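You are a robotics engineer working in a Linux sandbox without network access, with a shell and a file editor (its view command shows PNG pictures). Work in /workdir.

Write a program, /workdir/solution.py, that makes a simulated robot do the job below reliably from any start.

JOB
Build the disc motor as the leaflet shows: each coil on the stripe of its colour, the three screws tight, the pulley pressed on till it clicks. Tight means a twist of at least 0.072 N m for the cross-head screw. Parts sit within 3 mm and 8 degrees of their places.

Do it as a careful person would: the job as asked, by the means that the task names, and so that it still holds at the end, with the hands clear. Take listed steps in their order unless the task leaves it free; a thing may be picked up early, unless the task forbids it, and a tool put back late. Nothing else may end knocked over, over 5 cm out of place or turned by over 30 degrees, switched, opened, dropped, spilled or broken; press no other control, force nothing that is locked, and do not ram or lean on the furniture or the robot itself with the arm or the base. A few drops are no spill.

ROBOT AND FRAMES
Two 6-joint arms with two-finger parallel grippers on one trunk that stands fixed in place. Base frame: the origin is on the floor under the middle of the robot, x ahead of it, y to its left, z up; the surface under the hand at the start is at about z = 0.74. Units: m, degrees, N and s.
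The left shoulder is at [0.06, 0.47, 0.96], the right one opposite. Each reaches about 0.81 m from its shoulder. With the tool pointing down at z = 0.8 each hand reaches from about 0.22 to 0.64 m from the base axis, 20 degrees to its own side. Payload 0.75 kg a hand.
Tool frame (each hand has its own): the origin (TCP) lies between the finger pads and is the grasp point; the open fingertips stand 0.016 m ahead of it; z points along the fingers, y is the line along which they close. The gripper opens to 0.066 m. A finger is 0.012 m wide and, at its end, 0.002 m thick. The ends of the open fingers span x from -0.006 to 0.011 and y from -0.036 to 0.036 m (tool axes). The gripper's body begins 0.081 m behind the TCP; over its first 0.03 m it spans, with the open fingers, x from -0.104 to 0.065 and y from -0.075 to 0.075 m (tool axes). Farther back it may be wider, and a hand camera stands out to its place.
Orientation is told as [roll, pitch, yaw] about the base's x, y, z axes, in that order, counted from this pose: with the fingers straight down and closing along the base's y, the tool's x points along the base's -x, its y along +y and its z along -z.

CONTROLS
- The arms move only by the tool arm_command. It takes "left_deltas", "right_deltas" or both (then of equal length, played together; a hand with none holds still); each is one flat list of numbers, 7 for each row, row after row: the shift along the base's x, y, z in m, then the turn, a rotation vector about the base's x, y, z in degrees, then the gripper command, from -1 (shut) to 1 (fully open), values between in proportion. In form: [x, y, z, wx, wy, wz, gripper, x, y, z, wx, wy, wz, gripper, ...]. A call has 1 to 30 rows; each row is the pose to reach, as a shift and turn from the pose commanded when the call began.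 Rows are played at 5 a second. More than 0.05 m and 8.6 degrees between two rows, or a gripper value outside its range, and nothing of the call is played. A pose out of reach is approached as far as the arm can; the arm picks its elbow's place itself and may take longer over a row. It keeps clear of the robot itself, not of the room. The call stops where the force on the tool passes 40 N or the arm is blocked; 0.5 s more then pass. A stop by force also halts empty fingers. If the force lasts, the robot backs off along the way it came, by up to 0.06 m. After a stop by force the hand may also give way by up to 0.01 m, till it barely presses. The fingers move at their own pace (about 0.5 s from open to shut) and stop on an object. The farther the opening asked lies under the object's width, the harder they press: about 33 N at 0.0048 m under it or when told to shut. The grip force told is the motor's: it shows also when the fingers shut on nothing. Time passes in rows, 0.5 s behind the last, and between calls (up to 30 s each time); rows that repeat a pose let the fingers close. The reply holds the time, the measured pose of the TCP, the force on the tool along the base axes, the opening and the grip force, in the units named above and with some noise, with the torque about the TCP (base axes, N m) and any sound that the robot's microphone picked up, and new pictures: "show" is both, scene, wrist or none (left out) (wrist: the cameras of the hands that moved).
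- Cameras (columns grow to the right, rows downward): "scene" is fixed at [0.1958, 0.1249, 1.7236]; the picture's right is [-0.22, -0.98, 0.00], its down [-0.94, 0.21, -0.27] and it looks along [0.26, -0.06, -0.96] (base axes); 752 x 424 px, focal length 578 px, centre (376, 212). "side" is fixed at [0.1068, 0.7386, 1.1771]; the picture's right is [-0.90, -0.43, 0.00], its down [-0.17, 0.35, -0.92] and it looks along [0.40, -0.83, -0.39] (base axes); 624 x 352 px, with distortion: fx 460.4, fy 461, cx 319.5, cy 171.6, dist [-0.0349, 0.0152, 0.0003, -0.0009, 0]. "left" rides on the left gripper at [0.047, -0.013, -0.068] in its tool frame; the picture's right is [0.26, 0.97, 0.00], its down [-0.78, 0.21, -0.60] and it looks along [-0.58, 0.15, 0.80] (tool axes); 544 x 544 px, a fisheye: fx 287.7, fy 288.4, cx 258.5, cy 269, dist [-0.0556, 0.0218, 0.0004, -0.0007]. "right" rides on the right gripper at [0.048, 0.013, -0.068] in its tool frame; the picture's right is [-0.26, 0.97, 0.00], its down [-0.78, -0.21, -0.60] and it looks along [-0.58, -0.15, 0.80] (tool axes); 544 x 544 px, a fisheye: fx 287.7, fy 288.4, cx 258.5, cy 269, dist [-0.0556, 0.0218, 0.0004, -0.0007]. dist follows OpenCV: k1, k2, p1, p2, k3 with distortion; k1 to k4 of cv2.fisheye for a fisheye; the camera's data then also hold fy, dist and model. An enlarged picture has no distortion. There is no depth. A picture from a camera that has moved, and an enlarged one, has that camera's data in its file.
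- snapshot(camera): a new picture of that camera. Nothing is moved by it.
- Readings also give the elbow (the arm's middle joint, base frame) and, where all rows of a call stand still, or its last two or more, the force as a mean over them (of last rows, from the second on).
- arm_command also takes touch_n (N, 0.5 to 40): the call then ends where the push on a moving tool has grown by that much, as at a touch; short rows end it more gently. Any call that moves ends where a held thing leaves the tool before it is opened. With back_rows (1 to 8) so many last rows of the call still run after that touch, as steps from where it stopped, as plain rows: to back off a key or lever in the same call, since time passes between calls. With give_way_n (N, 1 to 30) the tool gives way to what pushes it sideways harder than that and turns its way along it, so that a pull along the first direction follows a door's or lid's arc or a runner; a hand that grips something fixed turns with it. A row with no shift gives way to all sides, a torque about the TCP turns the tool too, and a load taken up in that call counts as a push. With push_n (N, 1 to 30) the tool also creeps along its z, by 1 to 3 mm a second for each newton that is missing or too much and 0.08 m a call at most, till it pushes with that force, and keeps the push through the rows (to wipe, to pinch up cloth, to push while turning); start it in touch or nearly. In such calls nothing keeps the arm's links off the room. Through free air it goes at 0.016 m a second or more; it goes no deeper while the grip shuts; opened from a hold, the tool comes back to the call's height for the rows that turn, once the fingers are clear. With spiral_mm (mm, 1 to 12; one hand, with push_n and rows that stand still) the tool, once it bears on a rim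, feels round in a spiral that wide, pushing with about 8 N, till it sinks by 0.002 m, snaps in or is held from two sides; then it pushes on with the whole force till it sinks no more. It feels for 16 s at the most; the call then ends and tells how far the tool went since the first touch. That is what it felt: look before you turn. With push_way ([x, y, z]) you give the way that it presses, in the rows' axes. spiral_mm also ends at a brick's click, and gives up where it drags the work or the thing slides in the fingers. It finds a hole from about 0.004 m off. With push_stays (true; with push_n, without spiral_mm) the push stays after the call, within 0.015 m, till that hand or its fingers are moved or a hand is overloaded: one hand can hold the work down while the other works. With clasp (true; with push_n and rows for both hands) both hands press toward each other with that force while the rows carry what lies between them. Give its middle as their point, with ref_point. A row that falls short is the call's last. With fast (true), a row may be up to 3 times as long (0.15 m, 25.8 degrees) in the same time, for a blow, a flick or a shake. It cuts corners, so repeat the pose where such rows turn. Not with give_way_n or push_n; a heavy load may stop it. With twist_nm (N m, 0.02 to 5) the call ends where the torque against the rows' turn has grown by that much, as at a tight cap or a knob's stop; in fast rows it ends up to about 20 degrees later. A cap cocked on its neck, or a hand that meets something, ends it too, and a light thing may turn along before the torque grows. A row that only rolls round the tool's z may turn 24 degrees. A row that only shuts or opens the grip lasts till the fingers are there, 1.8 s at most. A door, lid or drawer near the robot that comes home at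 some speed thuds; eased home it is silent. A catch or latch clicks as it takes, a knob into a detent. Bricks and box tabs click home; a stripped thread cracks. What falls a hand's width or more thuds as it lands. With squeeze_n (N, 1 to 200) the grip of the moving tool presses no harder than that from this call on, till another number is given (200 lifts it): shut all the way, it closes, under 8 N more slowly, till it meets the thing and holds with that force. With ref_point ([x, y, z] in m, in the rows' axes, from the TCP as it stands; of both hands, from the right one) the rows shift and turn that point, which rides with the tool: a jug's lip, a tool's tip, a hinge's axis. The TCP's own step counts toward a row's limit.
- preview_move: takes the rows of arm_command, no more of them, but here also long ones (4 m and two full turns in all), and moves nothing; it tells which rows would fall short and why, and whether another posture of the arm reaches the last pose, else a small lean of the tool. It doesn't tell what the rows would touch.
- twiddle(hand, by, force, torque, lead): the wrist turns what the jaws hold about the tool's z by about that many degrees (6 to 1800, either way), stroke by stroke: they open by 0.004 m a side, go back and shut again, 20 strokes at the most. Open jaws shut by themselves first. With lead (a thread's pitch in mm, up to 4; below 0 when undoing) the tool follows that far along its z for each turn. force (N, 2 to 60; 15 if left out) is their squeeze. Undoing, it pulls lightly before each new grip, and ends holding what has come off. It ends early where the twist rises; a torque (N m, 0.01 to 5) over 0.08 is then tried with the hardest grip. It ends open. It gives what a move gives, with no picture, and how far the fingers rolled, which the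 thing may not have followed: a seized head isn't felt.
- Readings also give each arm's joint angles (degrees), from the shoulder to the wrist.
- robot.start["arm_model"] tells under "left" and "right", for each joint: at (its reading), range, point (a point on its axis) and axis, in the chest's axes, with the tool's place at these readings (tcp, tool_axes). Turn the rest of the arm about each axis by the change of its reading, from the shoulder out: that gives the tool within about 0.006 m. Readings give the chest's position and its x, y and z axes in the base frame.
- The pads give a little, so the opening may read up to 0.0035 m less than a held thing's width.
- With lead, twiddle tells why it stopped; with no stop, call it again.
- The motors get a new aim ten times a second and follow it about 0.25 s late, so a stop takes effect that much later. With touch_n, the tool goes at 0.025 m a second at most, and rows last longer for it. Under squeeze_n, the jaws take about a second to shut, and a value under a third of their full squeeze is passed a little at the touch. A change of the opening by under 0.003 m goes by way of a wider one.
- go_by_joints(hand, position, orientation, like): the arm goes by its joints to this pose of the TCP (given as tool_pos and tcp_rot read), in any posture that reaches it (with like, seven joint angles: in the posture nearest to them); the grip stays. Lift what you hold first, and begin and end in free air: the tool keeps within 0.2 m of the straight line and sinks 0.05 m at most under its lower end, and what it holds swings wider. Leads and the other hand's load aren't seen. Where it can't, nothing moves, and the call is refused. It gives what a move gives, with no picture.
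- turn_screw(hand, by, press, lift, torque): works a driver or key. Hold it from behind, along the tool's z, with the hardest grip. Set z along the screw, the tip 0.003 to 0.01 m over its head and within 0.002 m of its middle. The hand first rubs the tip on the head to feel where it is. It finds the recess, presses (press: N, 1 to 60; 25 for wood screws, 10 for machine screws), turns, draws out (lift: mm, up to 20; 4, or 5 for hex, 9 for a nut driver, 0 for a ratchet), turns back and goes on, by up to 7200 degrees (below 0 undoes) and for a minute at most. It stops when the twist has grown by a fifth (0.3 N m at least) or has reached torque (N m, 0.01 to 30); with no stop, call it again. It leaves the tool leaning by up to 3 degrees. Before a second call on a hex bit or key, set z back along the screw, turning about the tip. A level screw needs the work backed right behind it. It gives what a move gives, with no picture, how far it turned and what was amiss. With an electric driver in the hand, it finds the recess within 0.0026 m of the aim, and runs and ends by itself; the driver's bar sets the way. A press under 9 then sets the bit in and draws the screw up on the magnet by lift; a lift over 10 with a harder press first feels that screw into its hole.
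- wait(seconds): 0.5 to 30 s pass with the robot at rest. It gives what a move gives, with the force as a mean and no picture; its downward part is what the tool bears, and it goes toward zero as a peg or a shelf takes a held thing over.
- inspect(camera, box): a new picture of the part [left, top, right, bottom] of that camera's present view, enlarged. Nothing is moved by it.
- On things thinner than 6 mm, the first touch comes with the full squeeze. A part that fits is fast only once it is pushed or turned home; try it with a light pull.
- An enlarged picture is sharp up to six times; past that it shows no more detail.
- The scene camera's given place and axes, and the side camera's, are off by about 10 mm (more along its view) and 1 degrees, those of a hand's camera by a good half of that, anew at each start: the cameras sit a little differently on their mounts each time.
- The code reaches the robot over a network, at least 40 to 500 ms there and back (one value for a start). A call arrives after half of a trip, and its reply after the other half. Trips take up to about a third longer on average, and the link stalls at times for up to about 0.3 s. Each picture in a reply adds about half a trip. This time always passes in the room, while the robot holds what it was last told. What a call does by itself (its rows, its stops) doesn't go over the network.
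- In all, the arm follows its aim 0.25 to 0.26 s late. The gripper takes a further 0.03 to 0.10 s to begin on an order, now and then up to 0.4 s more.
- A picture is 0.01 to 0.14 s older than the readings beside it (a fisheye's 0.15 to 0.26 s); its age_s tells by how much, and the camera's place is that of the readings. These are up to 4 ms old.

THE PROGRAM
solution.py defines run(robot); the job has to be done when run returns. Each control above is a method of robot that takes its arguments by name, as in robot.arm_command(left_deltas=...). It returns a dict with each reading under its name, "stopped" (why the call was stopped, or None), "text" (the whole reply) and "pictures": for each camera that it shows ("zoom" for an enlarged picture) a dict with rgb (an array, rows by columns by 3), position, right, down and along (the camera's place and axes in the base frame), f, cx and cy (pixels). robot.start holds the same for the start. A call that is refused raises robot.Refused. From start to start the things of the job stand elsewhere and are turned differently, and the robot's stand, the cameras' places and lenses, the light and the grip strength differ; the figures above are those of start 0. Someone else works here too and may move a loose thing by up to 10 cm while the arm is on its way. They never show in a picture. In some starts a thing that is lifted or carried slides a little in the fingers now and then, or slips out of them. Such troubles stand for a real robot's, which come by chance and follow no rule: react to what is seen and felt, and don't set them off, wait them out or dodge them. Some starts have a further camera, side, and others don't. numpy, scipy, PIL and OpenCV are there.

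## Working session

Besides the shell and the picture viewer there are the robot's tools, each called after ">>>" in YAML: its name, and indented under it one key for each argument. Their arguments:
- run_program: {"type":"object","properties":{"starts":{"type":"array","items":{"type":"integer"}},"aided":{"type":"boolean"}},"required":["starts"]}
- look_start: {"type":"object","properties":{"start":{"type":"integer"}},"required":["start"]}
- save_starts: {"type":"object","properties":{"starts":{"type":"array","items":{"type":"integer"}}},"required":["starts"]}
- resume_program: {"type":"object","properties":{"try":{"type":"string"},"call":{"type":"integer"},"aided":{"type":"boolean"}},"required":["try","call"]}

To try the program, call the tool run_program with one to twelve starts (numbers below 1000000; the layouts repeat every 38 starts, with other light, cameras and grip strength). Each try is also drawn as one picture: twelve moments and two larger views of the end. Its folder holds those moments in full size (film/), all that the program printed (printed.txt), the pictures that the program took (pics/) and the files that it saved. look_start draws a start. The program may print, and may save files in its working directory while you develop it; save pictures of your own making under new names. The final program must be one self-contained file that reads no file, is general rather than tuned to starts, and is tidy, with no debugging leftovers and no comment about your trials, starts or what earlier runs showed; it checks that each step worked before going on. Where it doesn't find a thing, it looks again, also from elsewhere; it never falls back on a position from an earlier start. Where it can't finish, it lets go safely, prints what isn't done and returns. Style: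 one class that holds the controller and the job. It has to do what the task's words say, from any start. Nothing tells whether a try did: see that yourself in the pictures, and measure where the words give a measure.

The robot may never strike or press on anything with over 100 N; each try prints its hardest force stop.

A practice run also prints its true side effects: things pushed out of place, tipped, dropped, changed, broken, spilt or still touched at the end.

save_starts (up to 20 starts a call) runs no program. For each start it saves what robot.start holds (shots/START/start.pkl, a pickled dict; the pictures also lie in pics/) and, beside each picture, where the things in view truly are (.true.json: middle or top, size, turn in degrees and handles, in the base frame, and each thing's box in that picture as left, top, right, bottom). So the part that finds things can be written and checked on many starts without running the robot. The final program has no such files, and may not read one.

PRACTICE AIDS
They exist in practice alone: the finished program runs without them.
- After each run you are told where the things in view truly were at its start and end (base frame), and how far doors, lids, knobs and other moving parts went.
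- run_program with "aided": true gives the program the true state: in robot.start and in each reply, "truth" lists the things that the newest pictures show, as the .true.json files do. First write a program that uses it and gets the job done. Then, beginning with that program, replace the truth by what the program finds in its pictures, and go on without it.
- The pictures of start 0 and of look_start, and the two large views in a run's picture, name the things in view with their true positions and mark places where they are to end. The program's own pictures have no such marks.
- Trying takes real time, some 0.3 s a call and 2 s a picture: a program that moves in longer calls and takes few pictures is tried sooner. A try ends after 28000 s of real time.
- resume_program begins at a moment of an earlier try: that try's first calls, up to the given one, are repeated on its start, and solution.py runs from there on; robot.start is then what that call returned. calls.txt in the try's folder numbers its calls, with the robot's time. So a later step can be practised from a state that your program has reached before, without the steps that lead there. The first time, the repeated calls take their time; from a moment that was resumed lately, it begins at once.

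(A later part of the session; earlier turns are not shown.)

```bash
cd /workdir; cat src/n_look.py src/o_plan.py src/p_take.py
```

```text
    # ------------------------------------------------------------------------------------------------ looking

    def look(self, arm, point=None, radius=None):
        """A picture from the hand's camera; with a point, one enlarged to that radius around it."""
        if point is None:
            picture = self.call("snapshot", camera=arm.hand)["pictures"][arm.hand]
        else:
            whole = make_view(self.robot.start["pictures"][arm.hand], 1)
            whole.at = tool_of(arm) @ true_camera(arm)
            half = int(np.clip(whole.focal[0] * radius / np.linalg.norm(point - whole.at[:3, 3]), 46, 170))
            u, v = np.clip(project(whole, point), half, whole.size - half).astype(int).tolist()
            picture = self.call("inspect", camera=arm.hand, box=[u - half, v - half, u + half, v + half])["pictures"]["zoom"]
        view = make_view(picture, arm.white)
        read = shifted(arm.read, view.told[:3, 3] - apply(arm.read, arm.camera[:3, 3]))
        view.arm, view.q, view.gap, view.lens = arm, joints(arm, read), arm.gap, inv(read @ arm.camera) @ view.told
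        return register(arm, view)

    def viewpoint(self, arm, point, distance, taste):
        """A pose from which the hand's camera has a point in plain sight, the best by taste(tool, joints)."""
        sight = true_camera(arm)[:3, 3] + unit((-0.22, -0.004 * arm.camera[1, 3], 1)) * distance
        options = []
        for aside, tilt, spin in product((0, -35, 35), range(-10, 70, 10), range(-150, 180, 30)):
            rot = tool_axes(heading(point - arm.shoulder) + aside, tilt, spin)
            tool = pose(rot, point - rot @ sight)
            q = joints_for(arm, tool)
            if freedom(q) > 5:
                options.append((strain(q) / 2 + taste(tool, q), tool))
        obstacles = self.obstacles([arm.held])
        for _, tool in sorted(options, key=lambda option: option[0]):
            if self.room(arm, tool, obstacles, OPEN) > 18:
                return tool
        return None

    def sight_fingers(self, arm, view):
        found = fit(finger_shape(view.gap), view.tool, [view_with(view, screens=np.zeros((0, 3, 3)))], firmness(8, 1),
                    (3, 1.5, 0.8) if any(s.q is None for s in arm.sightings) else (12, 7, 4, 2, 0.8), 300)
        if found.score > 0.45:
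            arm.sightings.append(sighting(view, found, np.eye(4), firmness(0.3, 0.4)))
        return found

    def sight_base(self, arm, view, guess=None):
        """Fits the base and its board in a view, and learns the arm's errors from that."""
        shape, firm = base_shape(self.stripes), firmness(15, 4)
        found = fit(shape, self.base if guess is None else guess, [view], firm, (18, 9, 4, 2), 300)
        if found.score < 0.55 and span(view.at[:3, 3], self.base[:3, 3]) < 260:
            other = find_base(view)
            near = span(other.at[:3, 3], self.base[:3, 3]) < 60 and angle(other.at[:3, 0], self.base[:3, 0]) < 15
            found = other if near and other.score > found.score else found
        arm.sightings = [s for s in arm.sightings if s.q is not view.q]
        self.note('base', arm.hand, found.score, found.count, offset(found.at, self.base) * DEG)
        if found.score > 0.45 and found.count > 120:
            found = fit(joined(shape, board_shape()), found.at, [view], firm, (4, 1.5), 900)
            arm.sightings.append(sighting(view, found, self.base, firmness(0.3, 0.15), view.q))
        calibrate(arm)

    def furnish(self, shape, step):
        """Takes note of something that stays where it is."""
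        self.furniture, self.fixed = np.r_[self.furniture, shape.faces], np.r_[self.fixed, dots(shape, step)]

    def find_board(self):
        for x, y, tilt in ((330, 170, 5), (400, 260, 10), (300, 130, 15)):
            views = []
            for arm in self.arms:
                self.travel(arm, pose(tool_axes(0, tilt), (x, y * np.sign(arm.shoulder[1]), 1010)), OPEN)
            for arm in self.arms:
                view = self.look(arm)
                arm.white = view.white = rough_white(view)
                self.sight_fingers(arm, view)
                calibrate(arm)
                views.append(register(arm, view))
            finds = [find_base(view) for view in views]
            best = max(finds, key=lambda found: found.score * min(1, found.count / 250))
            if best.score > 0.4:
                self.base = spun(heading(best.at[:3, 0]), (*best.at[:2, 3], BOARD))
                self.furnish(placed(joined(base_shape(), fixtures_shape()), self.base), 3)
                for view, found in zip(views, finds):
                    near = found.score > 0.4 and span(found.at[:3, 3], best.at[:3, 3]) < 60
                    self.sight_base(view.arm, view, found.at if near else None)
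                return views
        raise RuntimeError("the motor's base is nowhere to be seen")

    def glance(self, arm, point, distance, spin=None, opening=OPEN):
        """Goes to take a picture of the place round a point, from above and with the wrist spun so if it can."""
        def taste(tool, q):
            spun_off = angle(tool[:3, 0], -X) / 40 if spin is None else (np.degrees(q[5]) - spin) / 25
            return (angle(tool[:3, 2], -UP) / 25) ** 2 + spun_off ** 2
        tool = self.viewpoint(arm, point, distance, taste)
        if tool is None:
            return []
        self.take_turn(arm)
        self.travel(arm, tool, opening)
        return [self.look(arm)]

    def rounds(self, arm):
        """The points that an arm looks at to see its half of the table."""
        side = np.sign(arm.shoulder[1])
        return [self.base[:3, 3] + (x, side * y, 0) for x, y in ((110, 90), (-120, 90), (-120, 280), (110, 280))]

    def survey(self):
        """Calibrates both arms on the base, and takes pictures of all that lies on and around the board."""
        for arm in self.arms:
            self.take_over(arm)
        views = self.find_board()
        for arm in self.arms[::-1]:
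            stops = [(self.base[:3, 3], 210, spin, opening) for spin, opening in ((-100, 30), (20, 10), (110, OPEN))]
            for k, stop in enumerate(stops + [(point, 270) for point in self.rounds(arm)]):
                for view in self.glance(arm, *stop):
                    if k < len(stops):
                        self.sight_fingers(arm, view)
                    self.sight_base(arm, view)
                    views.append(view)
            own = [register(arm, view) for view in views if view.arm is arm]
            arm.white = board_white(own, self.base)
            for view in own:
                self.sight_base(arm, register(arm, view))
        return [register(view.arm, view) for view in views]

    def take_stock(self, views):
        """Reads the stripes, and finds the leaflet and the parts."""
        self.stripes = read_stripes(views, self.base)
        self.steps = leaflet_steps(self.stripes)
        leaflet = find_leaflet(views, self.base)
        if leaflet is not None:
            self.furnish(placed(leaflet_shape(), leaflet), 7)
        for thing in self.things:
            self.locate(thing.kind, views)

    def known_faces(self, without=None):
        parts = [apply(t.at, t.kind.shape.faces) for t in self.things if t.at is not None and t is not without]
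        return np.concatenate([self.furniture] + parts)

    def locate(self, kind, views, doubted=()):
        """Finds missing parts of a kind in these views, but not at the doubted poses; tells if there were any."""
        missing = [t for t in self.things if t.kind is kind and t.at is None]
        taken = [t.at for t in self.things if t.kind is kind and t.at is not None] + list(doubted)
        poses = find_parts(views, self.base, kind, len(missing), self.known_faces(), taken) if missing else []
        for thing, at in zip(missing, poses):
            thing.at, thing.views = at, best_views(views, at[:3, 3], 4)
            self.note('found', kind.name, (inv(self.base) @ at)[:3, 3].round(), at[:3, 2])
        return bool(poses)

    def lose(self, thing, near):
        thing.at, thing.last = None, near[:3, 3]

    def search(self, thing):
        """Looks for a part round the place where it was last, and then all over the table, from other sides each time."""
        self.searches += 1
        views, turned = [], (0, 70, -70)[self.searches % 3]
        doubted = [at for at in self.misses if sum(span(at[:3, 3], other[:3, 3]) < 10 for other in self.misses) > 1]
        tours = [[(arm, point, turned) for point in self.rounds(arm)] for arm in self.arms]
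        if thing.last is not None:
            arm, point = min(self.arms, key=lambda arm: span(arm.shoulder, thing.last)), np.r_[thing.last[:2], BOARD]
            tours.insert(0, [(arm, point, turned / 2 + spin) for spin in (-70, 70)])
        for tour in tours:
            for arm, point, spin in tour:
                views += self.glance(arm, point, 270, spin)
            if self.locate(thing.kind, views, doubted):
                return
        self.misses = []
        raise RuntimeError("a %s is nowhere to be seen" % thing.kind.name)


    # ------------------------------------------------------------------------------------------------ planning

    def effort(self, arm, tool):
        if tool[2, 2] > -0.3:
            return math.inf
        q = joints_for(arm, tool)
        return strain(q) + (angle(tool[:3, 2], -UP) / 30) ** 2 if freedom(q) > 0 else math.inf

    def crowding(self, tool, gap, obstacles):
        """What it costs that the hand comes near to things at a pose and on its way there."""
        near = clearance(self.base, obstacles, tool, gap)
        if near[0] > -0.5 and near[1] > 2:
            near = np.minimum(near, clearance(self.base, obstacles, tool @ pose(None, -UP * 15), gap))
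        if near[0] <= -0.5 or near[1] <= 2:
            return math.inf
        return (max(0, 3.5 - near[0]) / 1.5) ** 2 + (max(0, 12 - near[1]) / 4) ** 2

    def seatings(self, slots):
        """Gives the ways in which an arm can take a part, held so, to one of these slots."""
        def endings(arm, hold):
            ends = [Record(slot=slot, seat=self.base @ slot.seat @ spun(way)) for slot in slots for way in turns(slot.kind)]
            for end in ends:
                end.tool = shifted(end.seat, UP * end.slot.until) @ inv(hold)
                end.cost = self.effort(arm, end.tool)
            return ends
        return endings

    def reach(self, arm, point, tilt):
        rot = tool_axes(heading(point - arm.shoulder), tilt)
        return self.effort(arm, pose(rot, point - rot @ TIP))

    def free_spots(self, thing, seat, arm):
        """Places with room to set a thing down, and what it costs for this arm to take it on from there to a seat."""
        kind, obstacles = thing.kind, self.obstacles([thing])
        points = apply(self.base, grid_of(np.arange(-145, 100, 20), np.arange(-380, 400, 20), 0)).reshape(-1, 3)
        points[:, 2] = ground(self.base, points)
        foot = 20 if kind is ROTOR else kind.radius
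        room = np.minimum(*(cKDTree(some[:, :2]).query(points[:, :2])[0] - size
                            for some, size in ((obstacles, foot), (obstacles[obstacles[:, 2] > BOARD + 15], kind.radius))))
        free = (room > 14) & (abs(off_board(self.base, points)) > foot + 8)
        seated = {tilt: self.reach(arm, seat + UP * kind.top, tilt) for tilt in (5, 15, 25, 35)}
        spots = [Record(point=point, cost=min(self.reach(arm, point + UP * kind.top * 1.5, tilt) / 2 + min(cost, 12)
                                              for tilt, cost in seated.items()) + (max(0, 40 - spare) / 15) ** 2)
                 for point, spare in zip(points[free], room[free])]
        return [spot for spot in spots if spot.cost < 30 and span(spot.point, thing.at[:3, 3]) > 30]

    def stagings(self, thing, slots, taker):
        """Gives the ways in which an arm can set a part, held so, down where and how the taker can go on with it: upright,
        or lying with its top towards the taker."""
        kind, tables = thing.kind, {}
        spots = self.free_spots(thing, apply(self.base, slots[0].seat[:3, 3]), taker)
        rots = np.array([tool_axes(way, tilt) for way in range(0, 360, 15) for tilt in range(-50, 55, 5)])
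        for arm in self.arms:
            tables[arm.hand] = chosen = []
            for spot in sorted(spots, key=lambda spot: spot.cost + min(self.reach(arm, spot.point + UP * kind.top * 1.5, t) for t in (10, 30))):
                if len(chosen) < 5 and all(span(spot.point, other.point) > 50 for other, _ in chosen):
                    chosen.append((spot, np.array([self.effort(arm, pose(rot, spot.point + UP * (kind.top + 15))) for rot in rots])))

        def endings(arm, hold):
            axes, ends = rots @ hold[:3, 2], []
            tilts = np.degrees(np.arccos(np.clip(abs(axes[:, 2]) if kind.flips else axes[:, 2], -1, 1)))
            for spot, efforts in tables[arm.hand]:
                towards = axes @ unit((taker.shoulder - spot.point) * (1, 1, 0))
                lying = 11 + 6 * (1 - (abs(towards) if kind.flips else towards)) + ((tilts - 90) / 12) ** 2
                outlook = np.where(tilts <= kind.rights, (tilts / 24) ** 2, np.where(kind.lies & (abs(tilts - 90) < 20), lying, np.inf))
                costs = spot.cost + efforts / 2 + outlook
                for k in np.argsort(costs)[:6]:
                    seat = resting(self.base, kind, rots[k] @ hold[:3, :3], spot.point)
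                    ends.append(Record(slot=None, seat=seat, tool=shifted(seat, UP) @ inv(hold), cost=costs[k], onward=spot.cost))
            return ends
        return endings

    def ending(self, ends, gap, obstacles):
        return cheapest(ends, lambda end: self.crowding(end.tool, gap + 5, obstacles), 14)

    def plan(self, thing, endings, pitches, slants=(0,), without=None):
        """The best way to take a thing up and bring it to one of the endings, if there is any."""
        kind, obstacles, options = thing.kind, self.obstacles([thing, without]), []
        for arm, grip, pitch in product(self.arms, kind.grips, range(-pitches, pitches + 1, 5)):
            tools = [thing.at @ spun(way) @ holding(grip, pitch, slant) for way in turns(kind) for slant in slants]
            takes = [Record(cost=effort / 2 + (14 - play) / 8, tool=tool, opening=grip.width + play + slants[0] / 5)
                     for tool, effort in ((tool, self.effort(arm, tool)) for tool in tools) if effort < 40 for play in (14, 8)]
            if takes:
                hold = right_way_up(kind, inv(holding(grip, pitch)), -UP)
                ends = endings(arm, hold)
                least = min(take.cost for take in takes) + min([end.cost for end in ends] + [math.inf])
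                options.append(Record(cost=least + min(abs(pitch) / 40, 1.6) ** 2 + grip.cost, least=least, arm=arm, grip=grip,
                                      hold=hold, takes=takes, ends=ends, endings=endings, thing=thing))

        def extra(option):
            option.take = cheapest(option.takes, lambda take: self.crowding(take.tool, take.opening, obstacles), 14)
            if option.take.cost == math.inf:
                return math.inf
            option.end = self.ending(option.ends, option.grip.width, obstacles)
            return option.take.cost + option.end.cost - option.least
        return cheapest(options, extra, 150)

    def relay(self, thing, slots, taker, slants):
        """The best way to bring a thing to a free spot, with the cost of the way on from there."""
        kind = thing.kind
        plan = self.plan(thing, self.stagings(thing, slots, taker), 120 if kind.lies else kind.pitches, slants)
        if plan.cost < math.inf:
            there = Record(kind=kind, at=settled(self.base, kind, plan.end.seat))
            onward = self.plan(there, self.seatings(slots), kind.pitches, without=thing).cost
            plan.cost += min(onward, 25 + plan.end.onward) - plan.end.onward + 2 + 6 * thing.relays + 20 * (kind.rights < 10)
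        return plan

    def best_plan(self, thing, slots):
        """Straight to its slot where that is easy, else by way of a free spot; with a slanted grip if nothing else will do."""
        for slants in ((0,), (14, -14), (26, -26)):
            plan = self.plan(thing, self.seatings(slots), thing.kind.pitches, slants)
            if plan.cost > 7:
                plan = min([plan] + [self.relay(thing, slots, arm, slants) for arm in self.arms], key=lambda plan: plan.cost)
            if plan.cost < math.inf:
                break
        return plan

    # ------------------------------------------------------------------------------------------------ taking

    def examine(self, arm, thing):
        """Where a loose part is, as the hand sees it from close by; None if it isn't near where it was."""
        kind, before = thing.kind, thing.at
        view = self.look(arm, before[:3, 3], kind.radius + 16)
        view = view_with(view, screens=np.r_[view.screens, self.known_faces(thing)])
        guesses = [before @ spun(spin) for spin in kind.spins]
        if before[2, 3] < resting(self.base, kind, before[:3, :3], before[:3, 3])[2, 3] + 4:
            guesses += [resting(self.base, kind, rot, before[:3, 3]) for rot in attitudes(kind)]
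        found = recognise([view], kind, guesses, thing.views)
        self.note('examine', kind.name, arm.hand, found.score, found.count, (found.at - before)[:3, 3], found.at[:3, 2])
        if found.score < kind.sure:
            return None
        thing.views = thing.views[-4:] + [view]
        return lined_up(kind, right_way_up(kind, measure(kind, found.at, view), before[:3, 2]), before)

    def widest(self, arm, tool, obstacles, least):
        """The widest opening, of at least so much, for which there is room at a pose."""
        return next((gap for gap in (OPEN, 52, 40) if gap > least and self.room(arm, tool, obstacles, gap) > 5), least)

    def take(self, plan):
        """Picks a part up as planned, unless it turns out to lie otherwise; tells whether it did."""
        arm, thing, kind = plan.arm, plan.thing, plan.thing.kind
        nearest = apply(inv(plan.take.tool) @ thing.at, kind.hull.corners)[:, 2].min()
        over = plan.take.tool @ pose(None, -UP * np.clip(TIP[2] - nearest + 18, 28, 42))
        self.take_turn(arm)
        self.travel(arm, over, self.widest(arm, over, self.obstacles([thing]), plan.take.opening))
        seen = self.examine(arm, thing)
        if seen is None:
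            self.misses.append(thing.at)
            self.lose(thing, thing.at)
            return False
        tool, change = seen @ inv(thing.at) @ plan.take.tool, offset(seen, thing.at)
        rest = resting(self.base, kind, seen[:3, :3], seen[:3, 3])
        thing.at = rest if rest[2, 3] > seen[2, 3] - 3 else seen
        if np.linalg.norm(change[:3]) > 10 or np.linalg.norm(change[3:]) > 0.15 or freedom(joints_for(arm, tool)) < -3:
            return False
        point = TIP - UP * plan.grip.depth
        self.glide(arm, shifted(tool, UP * 0.5), opening=plan.take.opening)
        self.settle(arm, point, apply(tool, point), 1.0 if kind is SCREW else 1.5, (-1.6, 1.2), 4)
        self.note(' at grip', (apply(tool_of(arm), point) - apply(tool, point)), offset(tool_of(arm), tool)[3:] * 57.3)
        self.grip(arm, plan.grip.width + 3, 0, squeeze_n=200)
        arm.held, arm.hold = thing, shifted(plan.hold, (inv(tool_of(arm)) @ tool)[:3, 3] * (1, 0, 1))
        self.glide(arm, true_tool(arm, self.lifted(arm, tool_of(arm), tool[2, 3] + 30)))
        self.note(' gap', arm.gap, plan.grip.width)
        return True

    def sight_hold(self, arm, around=None):
        """Measures how the hand holds its part, in a close view that it gives back. Faces around it may hide some of it."""
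        kind = arm.held.kind
        close = self.look(arm, apply(tool_of(arm), arm.hold[:3, 3]), kind.radius + 6)
        view = close if around is None else view_with(close, screens=np.r_[close.screens, around])
        pivot = pose(None, TIP - UP * 3)
        near = [(0, 0, 0), (4, 0, 1.5), (-4, 0, 1.5), (4, 0, -1.5), (-4, 0, -1.5), (12, 0, 0), (-12, 0, 0)]
        for moves in (near, list(product((0, -15, 15, -35, 35, -60, 60), (0, -4, 4), (0, -5, 5, 10)))):
            guesses = [view.tool @ pivot @ pose(turn(Y, pitch), (x, 0, z)) @ inv(pivot) @ arm.hold for pitch, x, z in moves]
            firm = firmness((2, 0.7, 2), np.array((2, 4, 2)) * (1 if moves is near else 2.5), view.tool[:3, :3])
            found = best_fit(kind.shape, guesses, [view], firm, (3, 1.6, 0.9) if moves is near else (4, 3, 2, 1.4, 0.9), 400)
            self.note(' hold', found.score, found.count, offset(inv(view.tool) @ found.at, arm.hold) * DEG)
            if found.score > 0.5:
                break
        if found.score > 0.3:
            arm.hold = inv(view.tool) @ found.at
        return close
```

```bash
cd /workdir; cat src/q_put.py src/r_finish.py src/s_job.py src/z_run.py
```

```text
    # ------------------------------------------------------------------------------------------------ putting

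    def frame(self):
        """What the hand takes its bearings from: the base, with the plate once that is on."""
        plate = [placed(PLATE.shape, spun(0, UP * 60)) for thing in self.things if thing.fitted and thing.kind is PLATE]
        return joined(base_shape(self.stripes), *plate)

    def fitted_faces(self, base, without=None):
        """The faces of the other parts that are in, when the base is seen at this pose."""
        faces = [apply(t.at, t.kind.shape.faces) for t in self.things if t.fitted and t is not without and t.kind is not PLATE]
        return apply(base @ inv(self.base), np.concatenate([np.zeros((0, 3, 3))] + faces))

    def covered(self, view, base):
        """The view with the parts that are in, and the one in the hand, among what hides the frame in it."""
        held = [apply(view.tool @ view.arm.hold, view.arm.held.kind.shape.faces)] if view.arm.held else []
        return view_with(view, screens=np.concatenate([view.screens, self.fitted_faces(base)] + held))

    def sight_work(self, arm, *close):
        """Where the base is, as this hand sees it from where it stands."""
        view = self.look(arm)
        rough = fit(joined(self.frame(), fixtures_shape()), self.base, [self.covered(view, self.base)], firmness(3, 0.7), (5, 2.5), 900)
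        found = fit(self.frame(), rough.at, [self.covered(v, rough.at) for v in (view, *close)], firmness(1, 0.3), (2, 1.1), 700)
        self.note(' work', rough.score, found.score, found.count, offset(found.at, self.base) * DEG, offset(found.at, rough.at)[:3])
        return found.at

    def enter(self, arm, seat, entry):
        """One try at getting the held part into the mouth of its seat, which lies entry higher; tells how deep it got."""
        kind = arm.held.kind
        point, mouth = apply(arm.hold, UP * kind.foot), apply(seat, UP * (kind.foot + entry))
        goal = shifted(seat, UP * (entry + 4)) @ inv(arm.hold)
        off = offset(goal, tool_of(arm))
        if np.linalg.norm(off[:3]) > 6 or np.linalg.norm(off[3:]) * kind.radius > 0.6:
            self.glide(arm, goal)
        good = self.settle(arm, point, mouth - UP * 0.5, 0.55, (2, 7))
        self.note(' over', good, apply(tool_of(arm), point) - mouth, offset(tool_of(arm), goal)[3:] * 57.3)
        for aim in (4, 6.5):
            miss = self.dip(arm, point, mouth - UP * aim) - UP * aim
            self.note('   dip', miss, np.array(self.reply[arm.hand + '_wrist_force']))
            if -miss[2] > min(2.5, entry / 2):
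                break
        return -miss[2]

    def lower(self, arm, seat, until):
        """Takes the held part down along its seat's axis till it is so high over it, or goes no further."""
        point, foot = apply(arm.hold, UP * arm.held.kind.foot), apply(seat, UP * arm.held.kind.foot)
        height, stalls = apply(tool_of(arm), point)[2] - foot[2], 0
        while height > until and stalls < 2:
            target = foot + UP * max(until - 2 - 2 * stalls, height - 6)
            self.step(arm, np.linalg.solve(self.rates(arm, point), target - apply(tool_of(arm), point)), free=False)
            before, height = height, apply(tool_of(arm), point)[2] - foot[2]
            stalls += before - height < 1
            self.note('   low', apply(tool_of(arm), point) - foot, np.array(self.reply[arm.hand + '_wrist_force']))

    def release(self, arm):
        """Eases off, lets go of the part, and draws the hand back."""
        thing, gap = arm.held, arm.gap
        self.step(arm, np.zeros(3), free=False)
        arm.held = None
        self.grip(arm, gap + 3.5, gap + 7)
        back = tool_of(arm) @ pose(None, -UP * 35)
        self.glide(arm, back, 18)
        self.grip(arm, self.widest(arm, back, self.obstacles([thing]), gap + 7))

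    def insert(self, arm, end):
        """Brings the held part into its slot, measuring anew for each try; gives the base's pose if it went in."""
        slot, kind = end.slot, arm.held.kind
        self.travel(arm, shifted(end.seat, UP * (slot.entry + slot.hover)) @ inv(arm.hold))
        for peck in range(14):
            base = self.sight_work(arm, self.sight_hold(arm))
            seat = lined_up(kind, base @ slot.seat, tool_of(arm) @ arm.hold)
            depth = self.enter(arm, shifted(seat, polar(0.9 * (peck > 2), 137.5 * peck)), slot.entry)
            if slot.entry <= 5 and (depth > 0.3 * slot.entry or peck > 2):
                return base
            if depth > 2.5:
                self.lower(arm, seat, slot.until)
                self.sight_hold(arm, np.r_[apply(base, self.frame().faces), self.fitted_faces(base)])
                height, aside, turned = misfit(kind, tool_of(arm) @ arm.hold, seat)
                self.note(' in', height, aside, turned)
                if height < slot.entry - 2.5 and aside < 4 and turned < 12:
                    return base
            self.glide(arm, shifted(tool_of(arm), UP * (slot.entry + 7 - misfit(kind, tool_of(arm) @ arm.hold, seat)[0])))
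        return None

    def sight_slot(self, arm, slot, base, height):
        """Looks closely at a part that is up to some height over its slot; gives the base's pose and the part's fit."""
        kind, seat = slot.kind, base @ slot.seat
        view = self.look(arm, seat[:3, 3] + UP * min(kind.top, 8), kind.radius + 16)
        covered = self.covered(view, base)
        covered.screens = np.r_[covered.screens, apply(seat, kind.shape.faces)[:0 if kind is PLATE else None]]
        base = fit(self.frame(), base, [covered], firmness(1.5, 0.2), (2.5, 1.4, 0.8), 500).at
        seat = base @ slot.seat
        frame = base_shape() if kind is PLATE else self.frame()
        view.screens = np.r_[view.screens, apply(base, frame.faces), self.fitted_faces(base, slot.thing)]
        guesses = [shifted(seat, UP * h) @ spun(spin) for h in np.arange(0, height + 1, 1.5)
                   for spin in ((0, 15, 30) if kind is ROTOR else (0,))]
        firm = firmness((0.3, 0.3, 1), 1) if kind is SCREW else firmness((1, 1, 1.5), (3, 3, 5))
        shape = head_shape() if kind is SCREW else kind.shape
        found = best_fit(shape, guesses, [view], firm, (1.5, 1, 0.6) if kind is SCREW else (2.5, 1.5, 0.9), 300)
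        found.view = view
        self.note(' slot', found.score, found.count, np.array(misfit(kind, found.at, seat)), offset(base, self.base)[:3])
        return base, found

    def check(self, arm, thing, slot, base):
        """Sees whether a part that was let go in its slot sits right, and takes note of where it is."""
        base, found = self.sight_slot(arm, slot, base, slot.entry + 1)
        height, aside, turned = misfit(thing.kind, found.at, base @ slot.seat)
        thing.at = self.base @ inv(base) @ found.at
        if found.score < 0.3:
            self.lose(thing, thing.at)
        elif height < {SCREW.name: 7.5, PULLEY.name: 13}.get(thing.kind.name, 1.8) and aside < 2.2 and turned < 6:
            slot.thing, thing.fitted = thing, True

    def set_down(self, arm, end):
        thing = arm.held
        self.travel(arm, shifted(end.tool, UP * 14))
        self.glide(arm, shifted(end.tool, -UP * 2.5), 7, free=False)
        thing.at, thing.relays, thing.views = settled(self.base, thing.kind, end.seat), thing.relays + 1, []
        self.release(arm)

    def put_aside(self, arm):
        """Sets the held part down on a free spot, or else back where it came from."""
        thing = arm.held
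        slots = [slot for step in self.steps for slot in step if slot.kind is thing.kind]
        end = self.ending(self.stagings(thing, slots, arm)(arm, arm.hold), arm.gap, self.obstacles([thing]))
        self.set_down(arm, end if end.cost < math.inf else Record(seat=thing.at, tool=shifted(thing.at, UP) @ inv(arm.hold)))

    def deliver(self, plan):
        """Takes the part that has been picked up to the best of the plan's endings for the way in which it is held."""
        arm, thing = plan.arm, plan.thing
        self.sight_hold(arm)
        end = self.ending(plan.endings(arm, arm.hold), arm.gap, self.obstacles([thing]))
        if end.cost == math.inf:
            raise RuntimeError("the %s sits badly in the fingers" % thing.kind.name)
        if end.slot is None:
            return self.set_down(arm, end)
        base = self.insert(arm, end)
        if base is None:
            raise RuntimeError("%s won't go in" % end.slot.name)
        thing.at, thing.views = self.base @ inv(base) @ tool_of(arm) @ arm.hold, []
        self.release(arm)
        self.check(arm, thing, end.slot, base)

    # ------------------------------------------------------------------------------------------------ fastening

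    def fan(self, slot):
        """The best arm and range of tool poses for turning a screw by its head. An upright tool only rolls; one that has to
        lean swings round the screw's axis, with the low corner of its fingertips at the head."""
        top, obstacles, fans = apply(self.base, slot.seat[:3, 3] + UP * 5.9), self.obstacles([slot.thing]), []
        for arm, tilt in product(self.arms, (0, 4, 14, 20, 26, 32, 38, 44)):
            way, ways = heading(top - arm.shoulder), np.arange(-150, 151, 10)
            lowest = np.array([8.5 if tilt > 4 else 0, 0, TIP[2]])
            point = lowest + tool_axes(0, tilt).T @ (X * np.interp(tilt, (4, 14, 20), (0, 2.5, 1.3)) + UP * 1.5)

            def tool(turned, at, way=way, tilt=tilt, point=point):
                rot = tool_axes(way + turned, tilt) if tilt > 4 else tool_axes(way, tilt, -turned)
                return pose(rot, at + UP * (1.5 if tilt else 1.8) - rot @ point)

            def cost(turned):
                low = tool(turned, top + UP * 2)
                q = joints_for(arm, low)
                usable = freedom(q) > 2 and strain(q) < 9 and clearance(self.base, obstacles, low, 20)[1] > 4
                return strain(np.r_[q[:5], 0]) if usable else math.inf
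            costs = np.array([cost(turned) for turned in ways])
            fans += [Record(arm=arm, rolls=tilt <= 4, tool=tool, point=point, start=ways[j], sweep=ways[j] - ways[i], tilt=tilt,
                            cost=300 / (ways[j] - ways[i] - 20) + costs[i:j + 1].max() + tilt / 20 + 2 * (tilt > 4))
                     for i in range(len(ways)) for j in range(i + 4, len(ways))]
        best = min(fans, key=lambda fan: fan.cost)
        if best.cost == math.inf:
            raise RuntimeError("%s is out of reach" % slot.name)
        self.note('fan', best.arm.hand, best.tilt, best.start, best.sweep, best.cost)
        return best

    def stroke(self, fan, at, start, end, opening, **options):
        """Turns the hand about a screw's axis, from one of the fan's angles to another."""
        arm = fan.arm
        path = [joints_for(arm, fan.tool(turned, at)) for turned in np.linspace(start, end, 2 + int(abs(end - start) / 23.4))]
        if fan.rolls:
            path = [np.r_[joints(arm, arm.read)[:5], q[5]] for q in path[1:]]
        else:
            path = self.eased(arm, [joints_for(arm, fan.tool(turned, at)) for turned in np.linspace(start, end, 25)], 38)
        return self.play(arm, path, opening, free=False, **options)

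    def tighten(self, slot):
        """Runs a screw down with the fingers, stroke by stroke, till their hardest grip slips on it and it stays put."""
        fan = self.fan(slot)
        arm, thing, gap = fan.arm, slot.thing, 19
        self.take_turn(arm)
        self.travel(arm, fan.tool(fan.start, apply(self.base, slot.seat[:3, 3] + UP * 24)), gap)
        base, height, cross, firm, proofs, turned = self.sight_work(arm), 7.0, 0.0, False, [], fan.start
        for count in range(30 + 2 * 2700 // int(fan.sweep)):
            base, found = self.sight_slot(arm, slot, base, height + 1)
            if found.score < 0.3:
                raise RuntimeError("%s can't be made out" % slot.name)
            height, before, cross = misfit(SCREW, found.at, base @ slot.seat)[0], cross, cross_angle(found.view, found.at)
            thing.at = shifted(self.base @ slot.seat, UP * max(height, 0))
            stayed = firm and height < 1.2 and abs(wrap(cross - before, 90)) < 9
            proofs = proofs + [twist] if stayed else []
            self.note('screw', count, height, cross, stayed, np.array(proofs))
            if len(proofs) >= 5 or len(proofs) >= 2 and max(proofs) >= 0.08:
                slot.fast = True
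                break
            at = found.at[:3, 3] + UP * (5.9 - np.clip(height - 0.3, 0, 0.8))
            goal = fan.tool(fan.start, at)
            if np.linalg.norm(offset(goal, tool_of(arm)) * (1, 1, 1, 150, 150, 150)) > 6:
                self.glide(arm, goal)
            self.settle(arm, fan.point, apply(goal, fan.point), 1.0, (-1.0, 0.8), 3)
            self.note(' at head', apply(tool_of(arm), fan.point) - apply(goal, fan.point))
            last = height < 0.9
            sweep = min(fan.sweep, 300 if not last else 50 if proofs or fan.sweep < 120 else 130)
            reply = self.stroke(fan, at, fan.start, fan.start - sweep, 0, squeeze_n=200 if last else 15)
            twist = np.dot(reply[arm.hand + "_wrist_torque"], UP) * self.TWIST
            firm = last and arm.gap > 6.5 and not reply["stopped"]
            self.note(' stroke', sweep, arm.gap, reply[arm.hand + '_finger_force'], np.array(reply[arm.hand + '_wrist_torque']), float(np.dot(reply[arm.hand + '_wrist_torque'], tool_of(arm)[:3, 2])), apply(tool_of(arm), fan.point) - apply(goal, fan.point))
            self.stroke(fan, at + UP * 0.7, fan.start - sweep, fan.start, gap)
        self.glide(arm, shifted(tool_of(arm), UP * 25), 18)

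    TWIST = 1

    def press(self, slot):
        """Presses the pulley home with the fingertips, harder and harder till it clicks."""
        thing, gap = slot.thing, 20
        obstacles, options = self.obstacles([thing]), []
        for arm, tilt, spin in product(self.arms, range(0, 45, 5), (0, 30, -30, 90, -90)):
            rot = tool_axes(heading(thing.at[:3, 3] - arm.shoulder), tilt, spin * (tilt == 0))
            point = TIP + X * 5.5 * (tilt > 0)
            tool = pose(rot, apply(thing.at, UP * PULLEY.top) - rot @ point)
            options.append(Record(arm=arm, tool=tool, point=point, cost=self.effort(arm, tool)))
        best = cheapest(options, lambda option: self.crowding(option.tool, gap, obstacles), 20)
        if best.cost == math.inf:
            raise RuntimeError("the pulley is out of reach")
        arm = best.arm
        self.take_turn(arm)
        self.travel(arm, best.tool @ pose(None, -UP * 30), 40)
        base, found = self.sight_slot(arm, slot, self.sight_work(arm), slot.entry)
        top = apply(found.at, UP * PULLEY.top)
        tool = pose(best.tool[:3, :3], top - best.tool[:3, :3] @ best.point)
        self.glide(arm, shifted(tool, UP * 4), opening=gap)
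        self.settle(arm, best.point, top, 1.0, (1, 6), 3)
        start, clicked = arm.aim, False
        for depth in range(10, 70, 6):
            reply = self.send(arm, [shifted(start, -UP * (depth - k)) for k in (3, 0)], [gap] * 2)
            clicked = "click" in reply["text"]
            self.note(' press', depth, apply(tool_of(arm), best.point) - top, np.array(reply[arm.hand + '_wrist_force']), clicked)
            if clicked or reply["stopped"]:
                break
        self.step(arm, np.zeros(3), free=False)
        self.glide(arm, tool @ pose(None, -UP * 30), 18)
        self.grip(arm, 40)
        base, found = self.sight_slot(arm, slot, base, slot.entry)
        thing.at = self.base @ inv(base) @ found.at
        slot.fast = misfit(PULLEY, found.at, base @ slot.seat)[0] < (2.5 if clicked else 0.8)

    # ------------------------------------------------------------------------------------------------ the job

    def open_points(self, slots):
        return [slot for slot in slots if slot.thing is None or slot.kind in (SCREW, PULLEY) and not slot.fast]

    def advance(self, slots):
        """Does the next thing that a step of the leaflet needs."""
        for arm in self.arms:
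            if arm.held:
                self.put_aside(arm)
        empty = [slot for slot in slots if slot.thing is None]
        if not empty:
            slot = self.open_points(slots)[0]
            return self.tighten(slot) if slot.kind is SCREW else self.press(slot)
        things = [thing for thing in self.things if not thing.fitted and any(slot.kind is thing.kind for slot in empty)]
        plans = [self.best_plan(thing, [slot for slot in empty if slot.kind is thing.kind]) for thing in things if thing.at is not None]
        plan = min(plans + [Record(cost=math.inf)], key=lambda plan: plan.cost)
        missing = [thing for thing in things if thing.at is None]
        if missing and (plan.cost == math.inf or missing[0].last is not None):
            return self.search(missing[0])
        if plan.cost == math.inf:
            self.lose(things[0], things[0].at)
            raise RuntimeError("no grip is found for the %s" % things[0].kind.name)
        self.note('PLAN', plan.thing.kind.name, plan.arm.hand, plan.cost, (inv(self.base) @ plan.thing.at)[:3, 3].round(), 'tilt', int(angle(plan.thing.at[:3, 2], UP)), 'w', plan.grip.width, np.degrees(joints_for(plan.arm, plan.take.tool)).round(), np.degrees(joints_for(plan.arm, plan.end.tool)).round(), plan.end.slot.name if plan.end.slot else (inv(self.base) @ plan.end.seat)[:3, 3].round())
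        if self.take(plan):
            self.deliver(plan)

    def complete(self, slots):
        """Works at a step of the leaflet till it is done, taking setbacks as they come."""
        for _ in range(10 + 6 * len(slots)):
            if not self.open_points(slots):
                return
            try:
                self.advance(slots)
            except (RuntimeError, self.robot.Refused) as setback:
                print("Setback:", setback)
        if self.open_points(slots):
            raise RuntimeError("too many setbacks")

    def withdraw(self):
        for arm in self.arms:
            if arm.held:
                self.put_aside(arm)
            self.park(arm)

    def build(self):
        try:
            self.take_stock(self.survey())
            for slots in self.steps:
                self.complete(slots)
        except (RuntimeError, self.robot.Refused) as failure:
            print("Giving up:", failure)
        self.withdraw()
        left = [slot.name + (" (in, but not fast)" if slot.thing else "") for slots in self.steps for slot in self.open_points(slots)]
        print("Not done: " + ", ".join(left) if left else "The motor is built.")


def run(robot):
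    MotorBuilder(robot).build()
```

```bash
cd /workdir; cat dev.py xh.py x10.py lib.py sh.py ed.py; ls runs | tail -30
```

```text
import pickle, time, traceback, sys, copy, os
np.set_printoptions(precision=2, suppress=True, linewidth=200)
DEG = np.array([1, 1, 1, 57.296, 57.296, 57.296])
ALLKINDS = {k.name: k for k in KIT}


class Pick(pickle.Pickler):
    def persistent_id(self, o):
        if isinstance(o, Record) and 'grips' in vars(o) and ALLKINDS.get(o.name) is o: return ('kind', o.name)
        if isinstance(o, np.ndarray) and o.ndim == 3 and o.shape[2] == 3 and o.dtype == np.float32 and o.shape[0] > 100:
            return ('rgb', cv2.imencode('.jpg', o.round().astype('u1'), [1, 95])[1].tobytes())


class Unpick(pickle.Unpickler):
    def persistent_load(self, p):
        return ALLKINDS[p[1]] if p[0] == 'kind' else cv2.imdecode(np.frombuffer(p[1], 'u1'), 1).astype(np.float32)


class Dev(MotorBuilder):
    def __init__(self, robot):
        self.n, self.notes, self.shots, self.calls, self.t = 0, open('notes.txt', 'w'), [], [], 0
        self.pic0 = {k: v for k, v in robot.start.get('pictures', {}).items()}
        if RESUME:
            self.robot = robot
            vars(self).update(Unpick(open(RESUME, 'rb')).load())
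            robot.start['pictures'] = pickle.load(open(RESUME.rsplit('/', 1)[0] + '/pic0.pkl', 'rb'))
            self.pic0 = robot.start['pictures']; self.shots = []; self.calls = []
            self.relink()
        else:
            MotorBuilder.__init__(self, robot)
        pickle.dump(self.pic0, open('pic0.pkl', 'wb'))

    def relink(self):
        for old, new in zip(sum(self.steps, []), sum(leaflet_steps(self.stripes), [])):
            vars(old).update({k: v for k, v in vars(new).items() if k not in ('thing', 'fast')})
        fresh = MotorBuilder.__new__(MotorBuilder)
        for k, v in EXTRA.items(): vars(self).setdefault(k, v)

    def note(self, *a):
        print('%d t%.0f' % (self.n, self.t), *[round(float(x), 2) if isinstance(x, (float, np.floating)) else x for x in a], file=self.notes, flush=True)

    def call(self, name, **k):
        try:
            r = MotorBuilder.call(self, name, **k)
        except self.robot.Refused as e:
            self.note('REFUSED', name, e); raise
        self.n += 1; self.t = r.get('time_s', self.t); self.reply = {a: b for a, b in r.items() if a != 'pictures'}
        self.calls.append((self.n, name, k, self.reply, [a.aim for a in self.arms]))
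        odd = [l for l in r['text'].split('\n') if any(w in l for w in ('sound', 'hear', 'click', 'thud', 'crack'))]
        if r.get('stopped') or odd:
            self.note('STOP/SOUND', name, r.get('stopped'), odd)
        return r

    def look(self, arm, *a, **k):
        v = MotorBuilder.look(self, arm, *a, **k)
        v.n = self.n; v.held = arm.held and arm.held.kind.name; v.hold = arm.hold; v.why = sys._getframe(1).f_code.co_name
        self.shots.append({**{k: x for k, x in vars(v).items() if k not in ('rgb', 'arm')}, 'hand': arm.hand}); return v

    def advance(self, slots):
        self.checkpoint()
        try:
            return MotorBuilder.advance(self, slots)
        except Exception as e:
            self.note('SETBACK', repr(e), traceback.format_exc() if not isinstance(e, RuntimeError) else ''); raise
        finally:
            if os.path.exists('/workdir/STOP') or time.time() > self.until: raise KeyError('stopped by hand')

    def checkpoint(self, tag=''):
        state = {k: v for k, v in vars(self).items() if k not in ('robot', 'notes', 'shots', 'calls', 'pic0', 'until')}
        Pick(open('state_%d.pkl' % self.n, 'wb')).dump(state); self.note('CHECKPOINT', tag)

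    def dump(self):
        Pick(open('log.pkl', 'wb')).dump(dict(shots=self.shots, calls=self.calls, base=self.base, arms=self.arms, things=self.things, stripes=self.stripes, steps=self.steps))


EXTRA = {}


def run(robot):
    d = Dev(robot); t0, c0 = time.time(), time.process_time(); d.until = t0 + 1e9
    try:
        experiment(d)
    except Exception:
        traceback.print_exc()
    d.dump(); print('real %.0f cpu %.0f robot %.0f calls %d' % (time.time() - t0, time.process_time() - c0, d.t, d.n))


def start_of(d):
    p = np.array(d.robot.start['left_tool_pos'])
    return next((int(s) for s in os.listdir('/workdir/shots') if np.abs(np.array(pickle.load(open('/workdir/shots/%s/start.pkl' % s, 'rb'))['left_tool_pos']) - p).max() < 6e-4), -1)


def steps(d, which, minutes=1e5):
    d.until = time.time() + 60 * minutes
    if not RESUME: d.take_stock(d.survey())
    for k in which: d.complete(d.steps[k])
    d.checkpoint('end'); d.withdraw()




def experiment(d):
    s = start_of(d); d.note('start', s)
    steps(d, (0, 2, 3, 4, 5, 6, 7) if s in (9, 2) else range(8), minutes=22)
import os
os.environ.setdefault('OMP_NUM_THREADS','1'); os.environ.setdefault('OPENBLAS_NUM_THREADS','1')
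import glob,json,pickle,sys,time
_s=''.join(open(_f).read() for _f in sorted(glob.glob('/workdir/src/[a-y]_*.py'))); open('/workdir/v/all.py','w').write(_s); exec(compile(_s,'/workdir/v/all.py','exec'))
np.set_printoptions(precision=2,suppress=True,linewidth=170)
def load(path,white=(100,105,108)):
    path=path[:-4] if path.endswith('.png') else path
    c=json.load(open(path+'.json')); c['rgb']=cv2.imread(path+'.png')[...,::-1]
    v=make_view(c,np.array(white,float)); v.raw=c['rgb']; return v
def draw(v,shape,at,img=None,sc=1,gamma=1):
    if img is None: img=cv2.resize(((getattr(v,'raw',v.rgb)[...,::-1]/255.)**gamma*255).astype('u1'),None,fx=sc,fy=sc,interpolation=cv2.INTER_CUBIC)
    t=trace(shape,at,v,3,1500)
    if t:
      for p,s in zip(t.pixels,pulls(t,at,1.)[0].max(1)):
        cv2.circle(img,tuple((((p+.5)*sc-.5)*16).astype(int)),10,(0,255,0) if s>0.3 else (255,0,255),-1,cv2.LINE_AA,4)
    return img
def crop(v,shape,at,size=300,half=None,gamma=.7,centre=None):
    p=project(v,apply(at,shape.ends[:,0])); c=(p.max(0)+p.min(0))/2 if centre is None else project(v,centre); h=half or max(20,(p.max(0)-p.min(0)).max()*.7)
    sc=size/2/h; M=np.array([[sc,0,size/2-c[0]*sc],[0,sc,size/2-c[1]*sc]])
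    img=cv2.warpAffine(((getattr(v,'raw',v.rgb)[...,::-1]/255.)**gamma*255).astype('u1'),M,(size,size),flags=cv2.INTER_CUBIC)
    t=trace(shape,at,v,3,500)
    if t:
      for q,s in zip(t.pixels,pulls(t,at,1.)[0].max(1)):
        cv2.circle(img,tuple(((M@np.r_[q,1])*16).astype(int)),9,(0,255,0) if s>0.3 else (255,0,255),-1,cv2.LINE_AA,4)
    return img
def tile(ims,cols,path='/workdir/v/a.png',labels=None):
    ims=[i.copy() for i in ims]
    for i,l in zip(ims,labels or []): cv2.putText(i,str(l),(3,14),0,.45,(0,255,255),1,cv2.LINE_AA)
    ims+=[np.zeros_like(ims[0])]*(-len(ims)%cols)
    cv2.imwrite(path,np.vstack([np.hstack(ims[i:i+cols]) for i in range(0,len(ims),cols)]))
DEG=np.array([1,1,1,57.296,57.296,57.296])
def bundle(build,p,fixed,groups,searches=(8,5,3,3),firm=firmness(20,10),wd=0.3):
    """groups: list of [views, pose]; fits the dimensions p"""
    names=[k for k in p if k not in fixed]; p=dict(p); n=len(names); poses=[g[1] for g in groups]
    for srch in searches:
        s=build(p); poses=[fit(s,a,g[0],firm,(srch,),600,g[1]).at for a,g in zip(poses,groups)]
        D=[(build({**p,k:p[k]+0.01}).ends-s.ends)/0.01 for k in names]
        N=n+6*len(groups); x=np.zeros(N); T=[]
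        for i,(g,a) in enumerate(zip(groups,poses)):
            for v in g[0]:
                t=trace(s,a,v,srch,600)
                if not t: continue
                S=slopes(t,a); J=np.zeros((len(S),N)); J[:,n+6*i:n+6*i+6]=S
                for j,d in enumerate(D): J[:,j]=(((d[t.edge,0]*(1-t.share[:,None])+d[t.edge,1]*t.share[:,None])@a[:3,:3].T)*S[:,:3]).sum(1)
                T.append((t,J))
        for sp in np.geomspace(srch/2,0.8,8):
            H=np.zeros((N,N)); H[:n,:n]=np.eye(n)*wd; H[n:,n:]=np.kron(np.eye(len(groups)),firm); g=-H@x
            for t,J in T:
                m=t.found-(J@x)[:,None]; pu=t.strength*np.exp(-.5*(m/sp)**2); to=pu.sum(1); W=J.T/(to+.15)/sp**2
                H+=W*to@J; g+=W@(pu*m).sum(1)
            x+=np.linalg.solve(H,g)
        for j,k in enumerate(names): p[k]+=x[j]
        poses=[nudge(a,x[n+6*i:n+6*i+6]) for i,a in enumerate(poses)]
    sd=np.sqrt(np.diag(np.linalg.inv(H)))
    print(' '.join(f'{k}={p[k]:.2f}({sd[j]:.2f})' for j,k in enumerate(names)))
    return p,poses

ALLKINDS={k.name:k for k in KIT}
class Unpick(pickle.Unpickler):
    def persistent_load(self,p): return ALLKINDS[p[1]] if p[0]=='kind' else cv2.imdecode(np.frombuffer(p[1],'u1'),1).astype(np.float32)
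def state(run,n):
    run=sorted(glob.glob('/workdir/runs/'+run+'*'),key=len)[0]; d=MotorBuilder.__new__(MotorBuilder); vars(d).update(Unpick(open(run+'/state_%d.pkl'%n,'rb')).load()); d.note=lambda *a:print(*[round(float(x),2) if isinstance(x,(float,np.floating)) else x for x in a]); return d
def getrun(run,only=None):
    run=sorted(glob.glob('/workdir/runs/'+run+'*'),key=len)[0]; L=Record(**Unpick(open(run+'/log.pkl','rb')).load()); L.dir=run
    files=[f for f in sorted(glob.glob(run+'/pics/*.png'),key=lambda f:int(f.split('/')[-1].split('_')[0])) if '/000_' not in f]
    L.views=[]
    for s,f in zip(L.shots,files[len(files)-len(L.shots):]):
        if only and s['n'] not in only: continue
        v=Record(**s); v.raw=cv2.imread(f)[...,::-1]; v.rgb=cv2.GaussianBlur(v.raw.astype(np.float32),(0,0),.8); v.file=f
        v.arm=[a for a in L.arms if a.hand==s['hand']][0]; L.views.append(v)
    return L
def truth(start):
    T=[]
    for f in sorted(glob.glob(f'/workdir/shots/{start}/pics/*.true.json')):
        J=json.load(open(f))
        for t in (J if isinstance(J,list) else J.get('things',[])):
            if not any(t['name']==u['name'] and t['centre']==u['centre'] for u in T): T.append(t)
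    return T
def base_of(start):
    T=truth(start)
    for key,d in (('board',(-30,0)),('plate',(41,-190)),('screwdriver',(-115,-239))):
        for t in T:
            if key in t['name']: return np.array([t['centre'][0]*1000-d[0],t['centre'][1]*1000-d[1],749])
def plot(series,size=(330,260),title=''):
    im=np.full((size[1],size[0],3),255,'u1'); A=np.concatenate([np.c_[x,y] for x,y in series]); lo,hi=A.min(0),A.max(0); hi=np.maximum(hi,lo+1e-6)
    f=lambda p:((p-lo)/(hi-lo)*(size[0]-50,-(size[1]-45))+(40,size[1]-20))
    for (x,y),c in zip(series,[(200,0,0),(0,0,200),(0,140,0),(0,140,200),(140,0,140),(0,0,0)]*9):
        P=f(np.c_[x,y]).astype(np.int32); cv2.polylines(im,[P],False,c,1,cv2.LINE_AA); [cv2.circle(im,tuple(map(int,p)),2,c,-1) for p in P]
    for t,p in (('%.2f'%lo[0],(35,size[1]-4)),('%.2f'%hi[0],(size[0]-45,size[1]-4)),('%.2f'%lo[1],(0,size[1]-20)),('%.2f'%hi[1],(0,30)),(title,(60,14))): cv2.putText(im,t,p,0,.4,(0,0,0),1,cv2.LINE_AA)
    return im
KINDS=(('red coil', COILS[RED]), ('yellow coil', COILS[YELLOW]), ('blue coil', COILS[BLUE]), ('bearing', BEARING), ('sleeve', SLEEVE),('pulley', PULLEY), ('head screw', SCREW), ('rotor', ROTOR), ('plate', PLATE))
def true_parts(start):
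    b=base_of(start); out=[]
    for t in truth(start):
        k=next((k for key,k in KINDS if key in t['name']),None)
        if k: out.append(Record(kind=k,c=np.array(t['centre'])*1000-b,yaw=t['yaw'],tilt=t['tilt']))
    return out
SET=(1,5,8,9,13,14,16,19,21,22)
exec(open('/workdir/lib.py').read())
ks=set()
for a in sys.argv[4:]: ks|=set(range(int(a.split('-')[0]),int(a.split('-')[-1])+1))
L=getrun(sys.argv[1],ks or None); w=int(sys.argv[3]); V=L.views
tile([cv2.resize(((v.raw[...,::-1]/255.)**.75*255).astype('u1'),(w,w),interpolation=cv2.INTER_AREA) for v in V],int(sys.argv[2]),labels=['%d %s'%(v.n,getattr(v,'why','')) for v in V])
def sub(path,old,new):
    path='/workdir/'+path; s=open(path).read(); assert old in s,(path,old); open(path,'w').write(s.replace(old,new))
def between(path,a,b,new):
    path='/workdir/'+path; s=open(path).read(); i=s.index(a); j=s.index(b,i) if b else len(s); open(path,'w').write(s[:i]+new+s[j:])
014_start5
015_start0
016_start0
017_start0
018_start0
019_start0
020_start0
021_start0
022_start3
022_start5
022_start9
023_start0
024_start0
025_start0
026_start0
027_start0
028_start1
028_start13
028_start14
028_start16
028_start19
028_start21
028_start22
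028_start5
028_start8
028_start9
029_start0
029_start1
029_start2
029_start9
```

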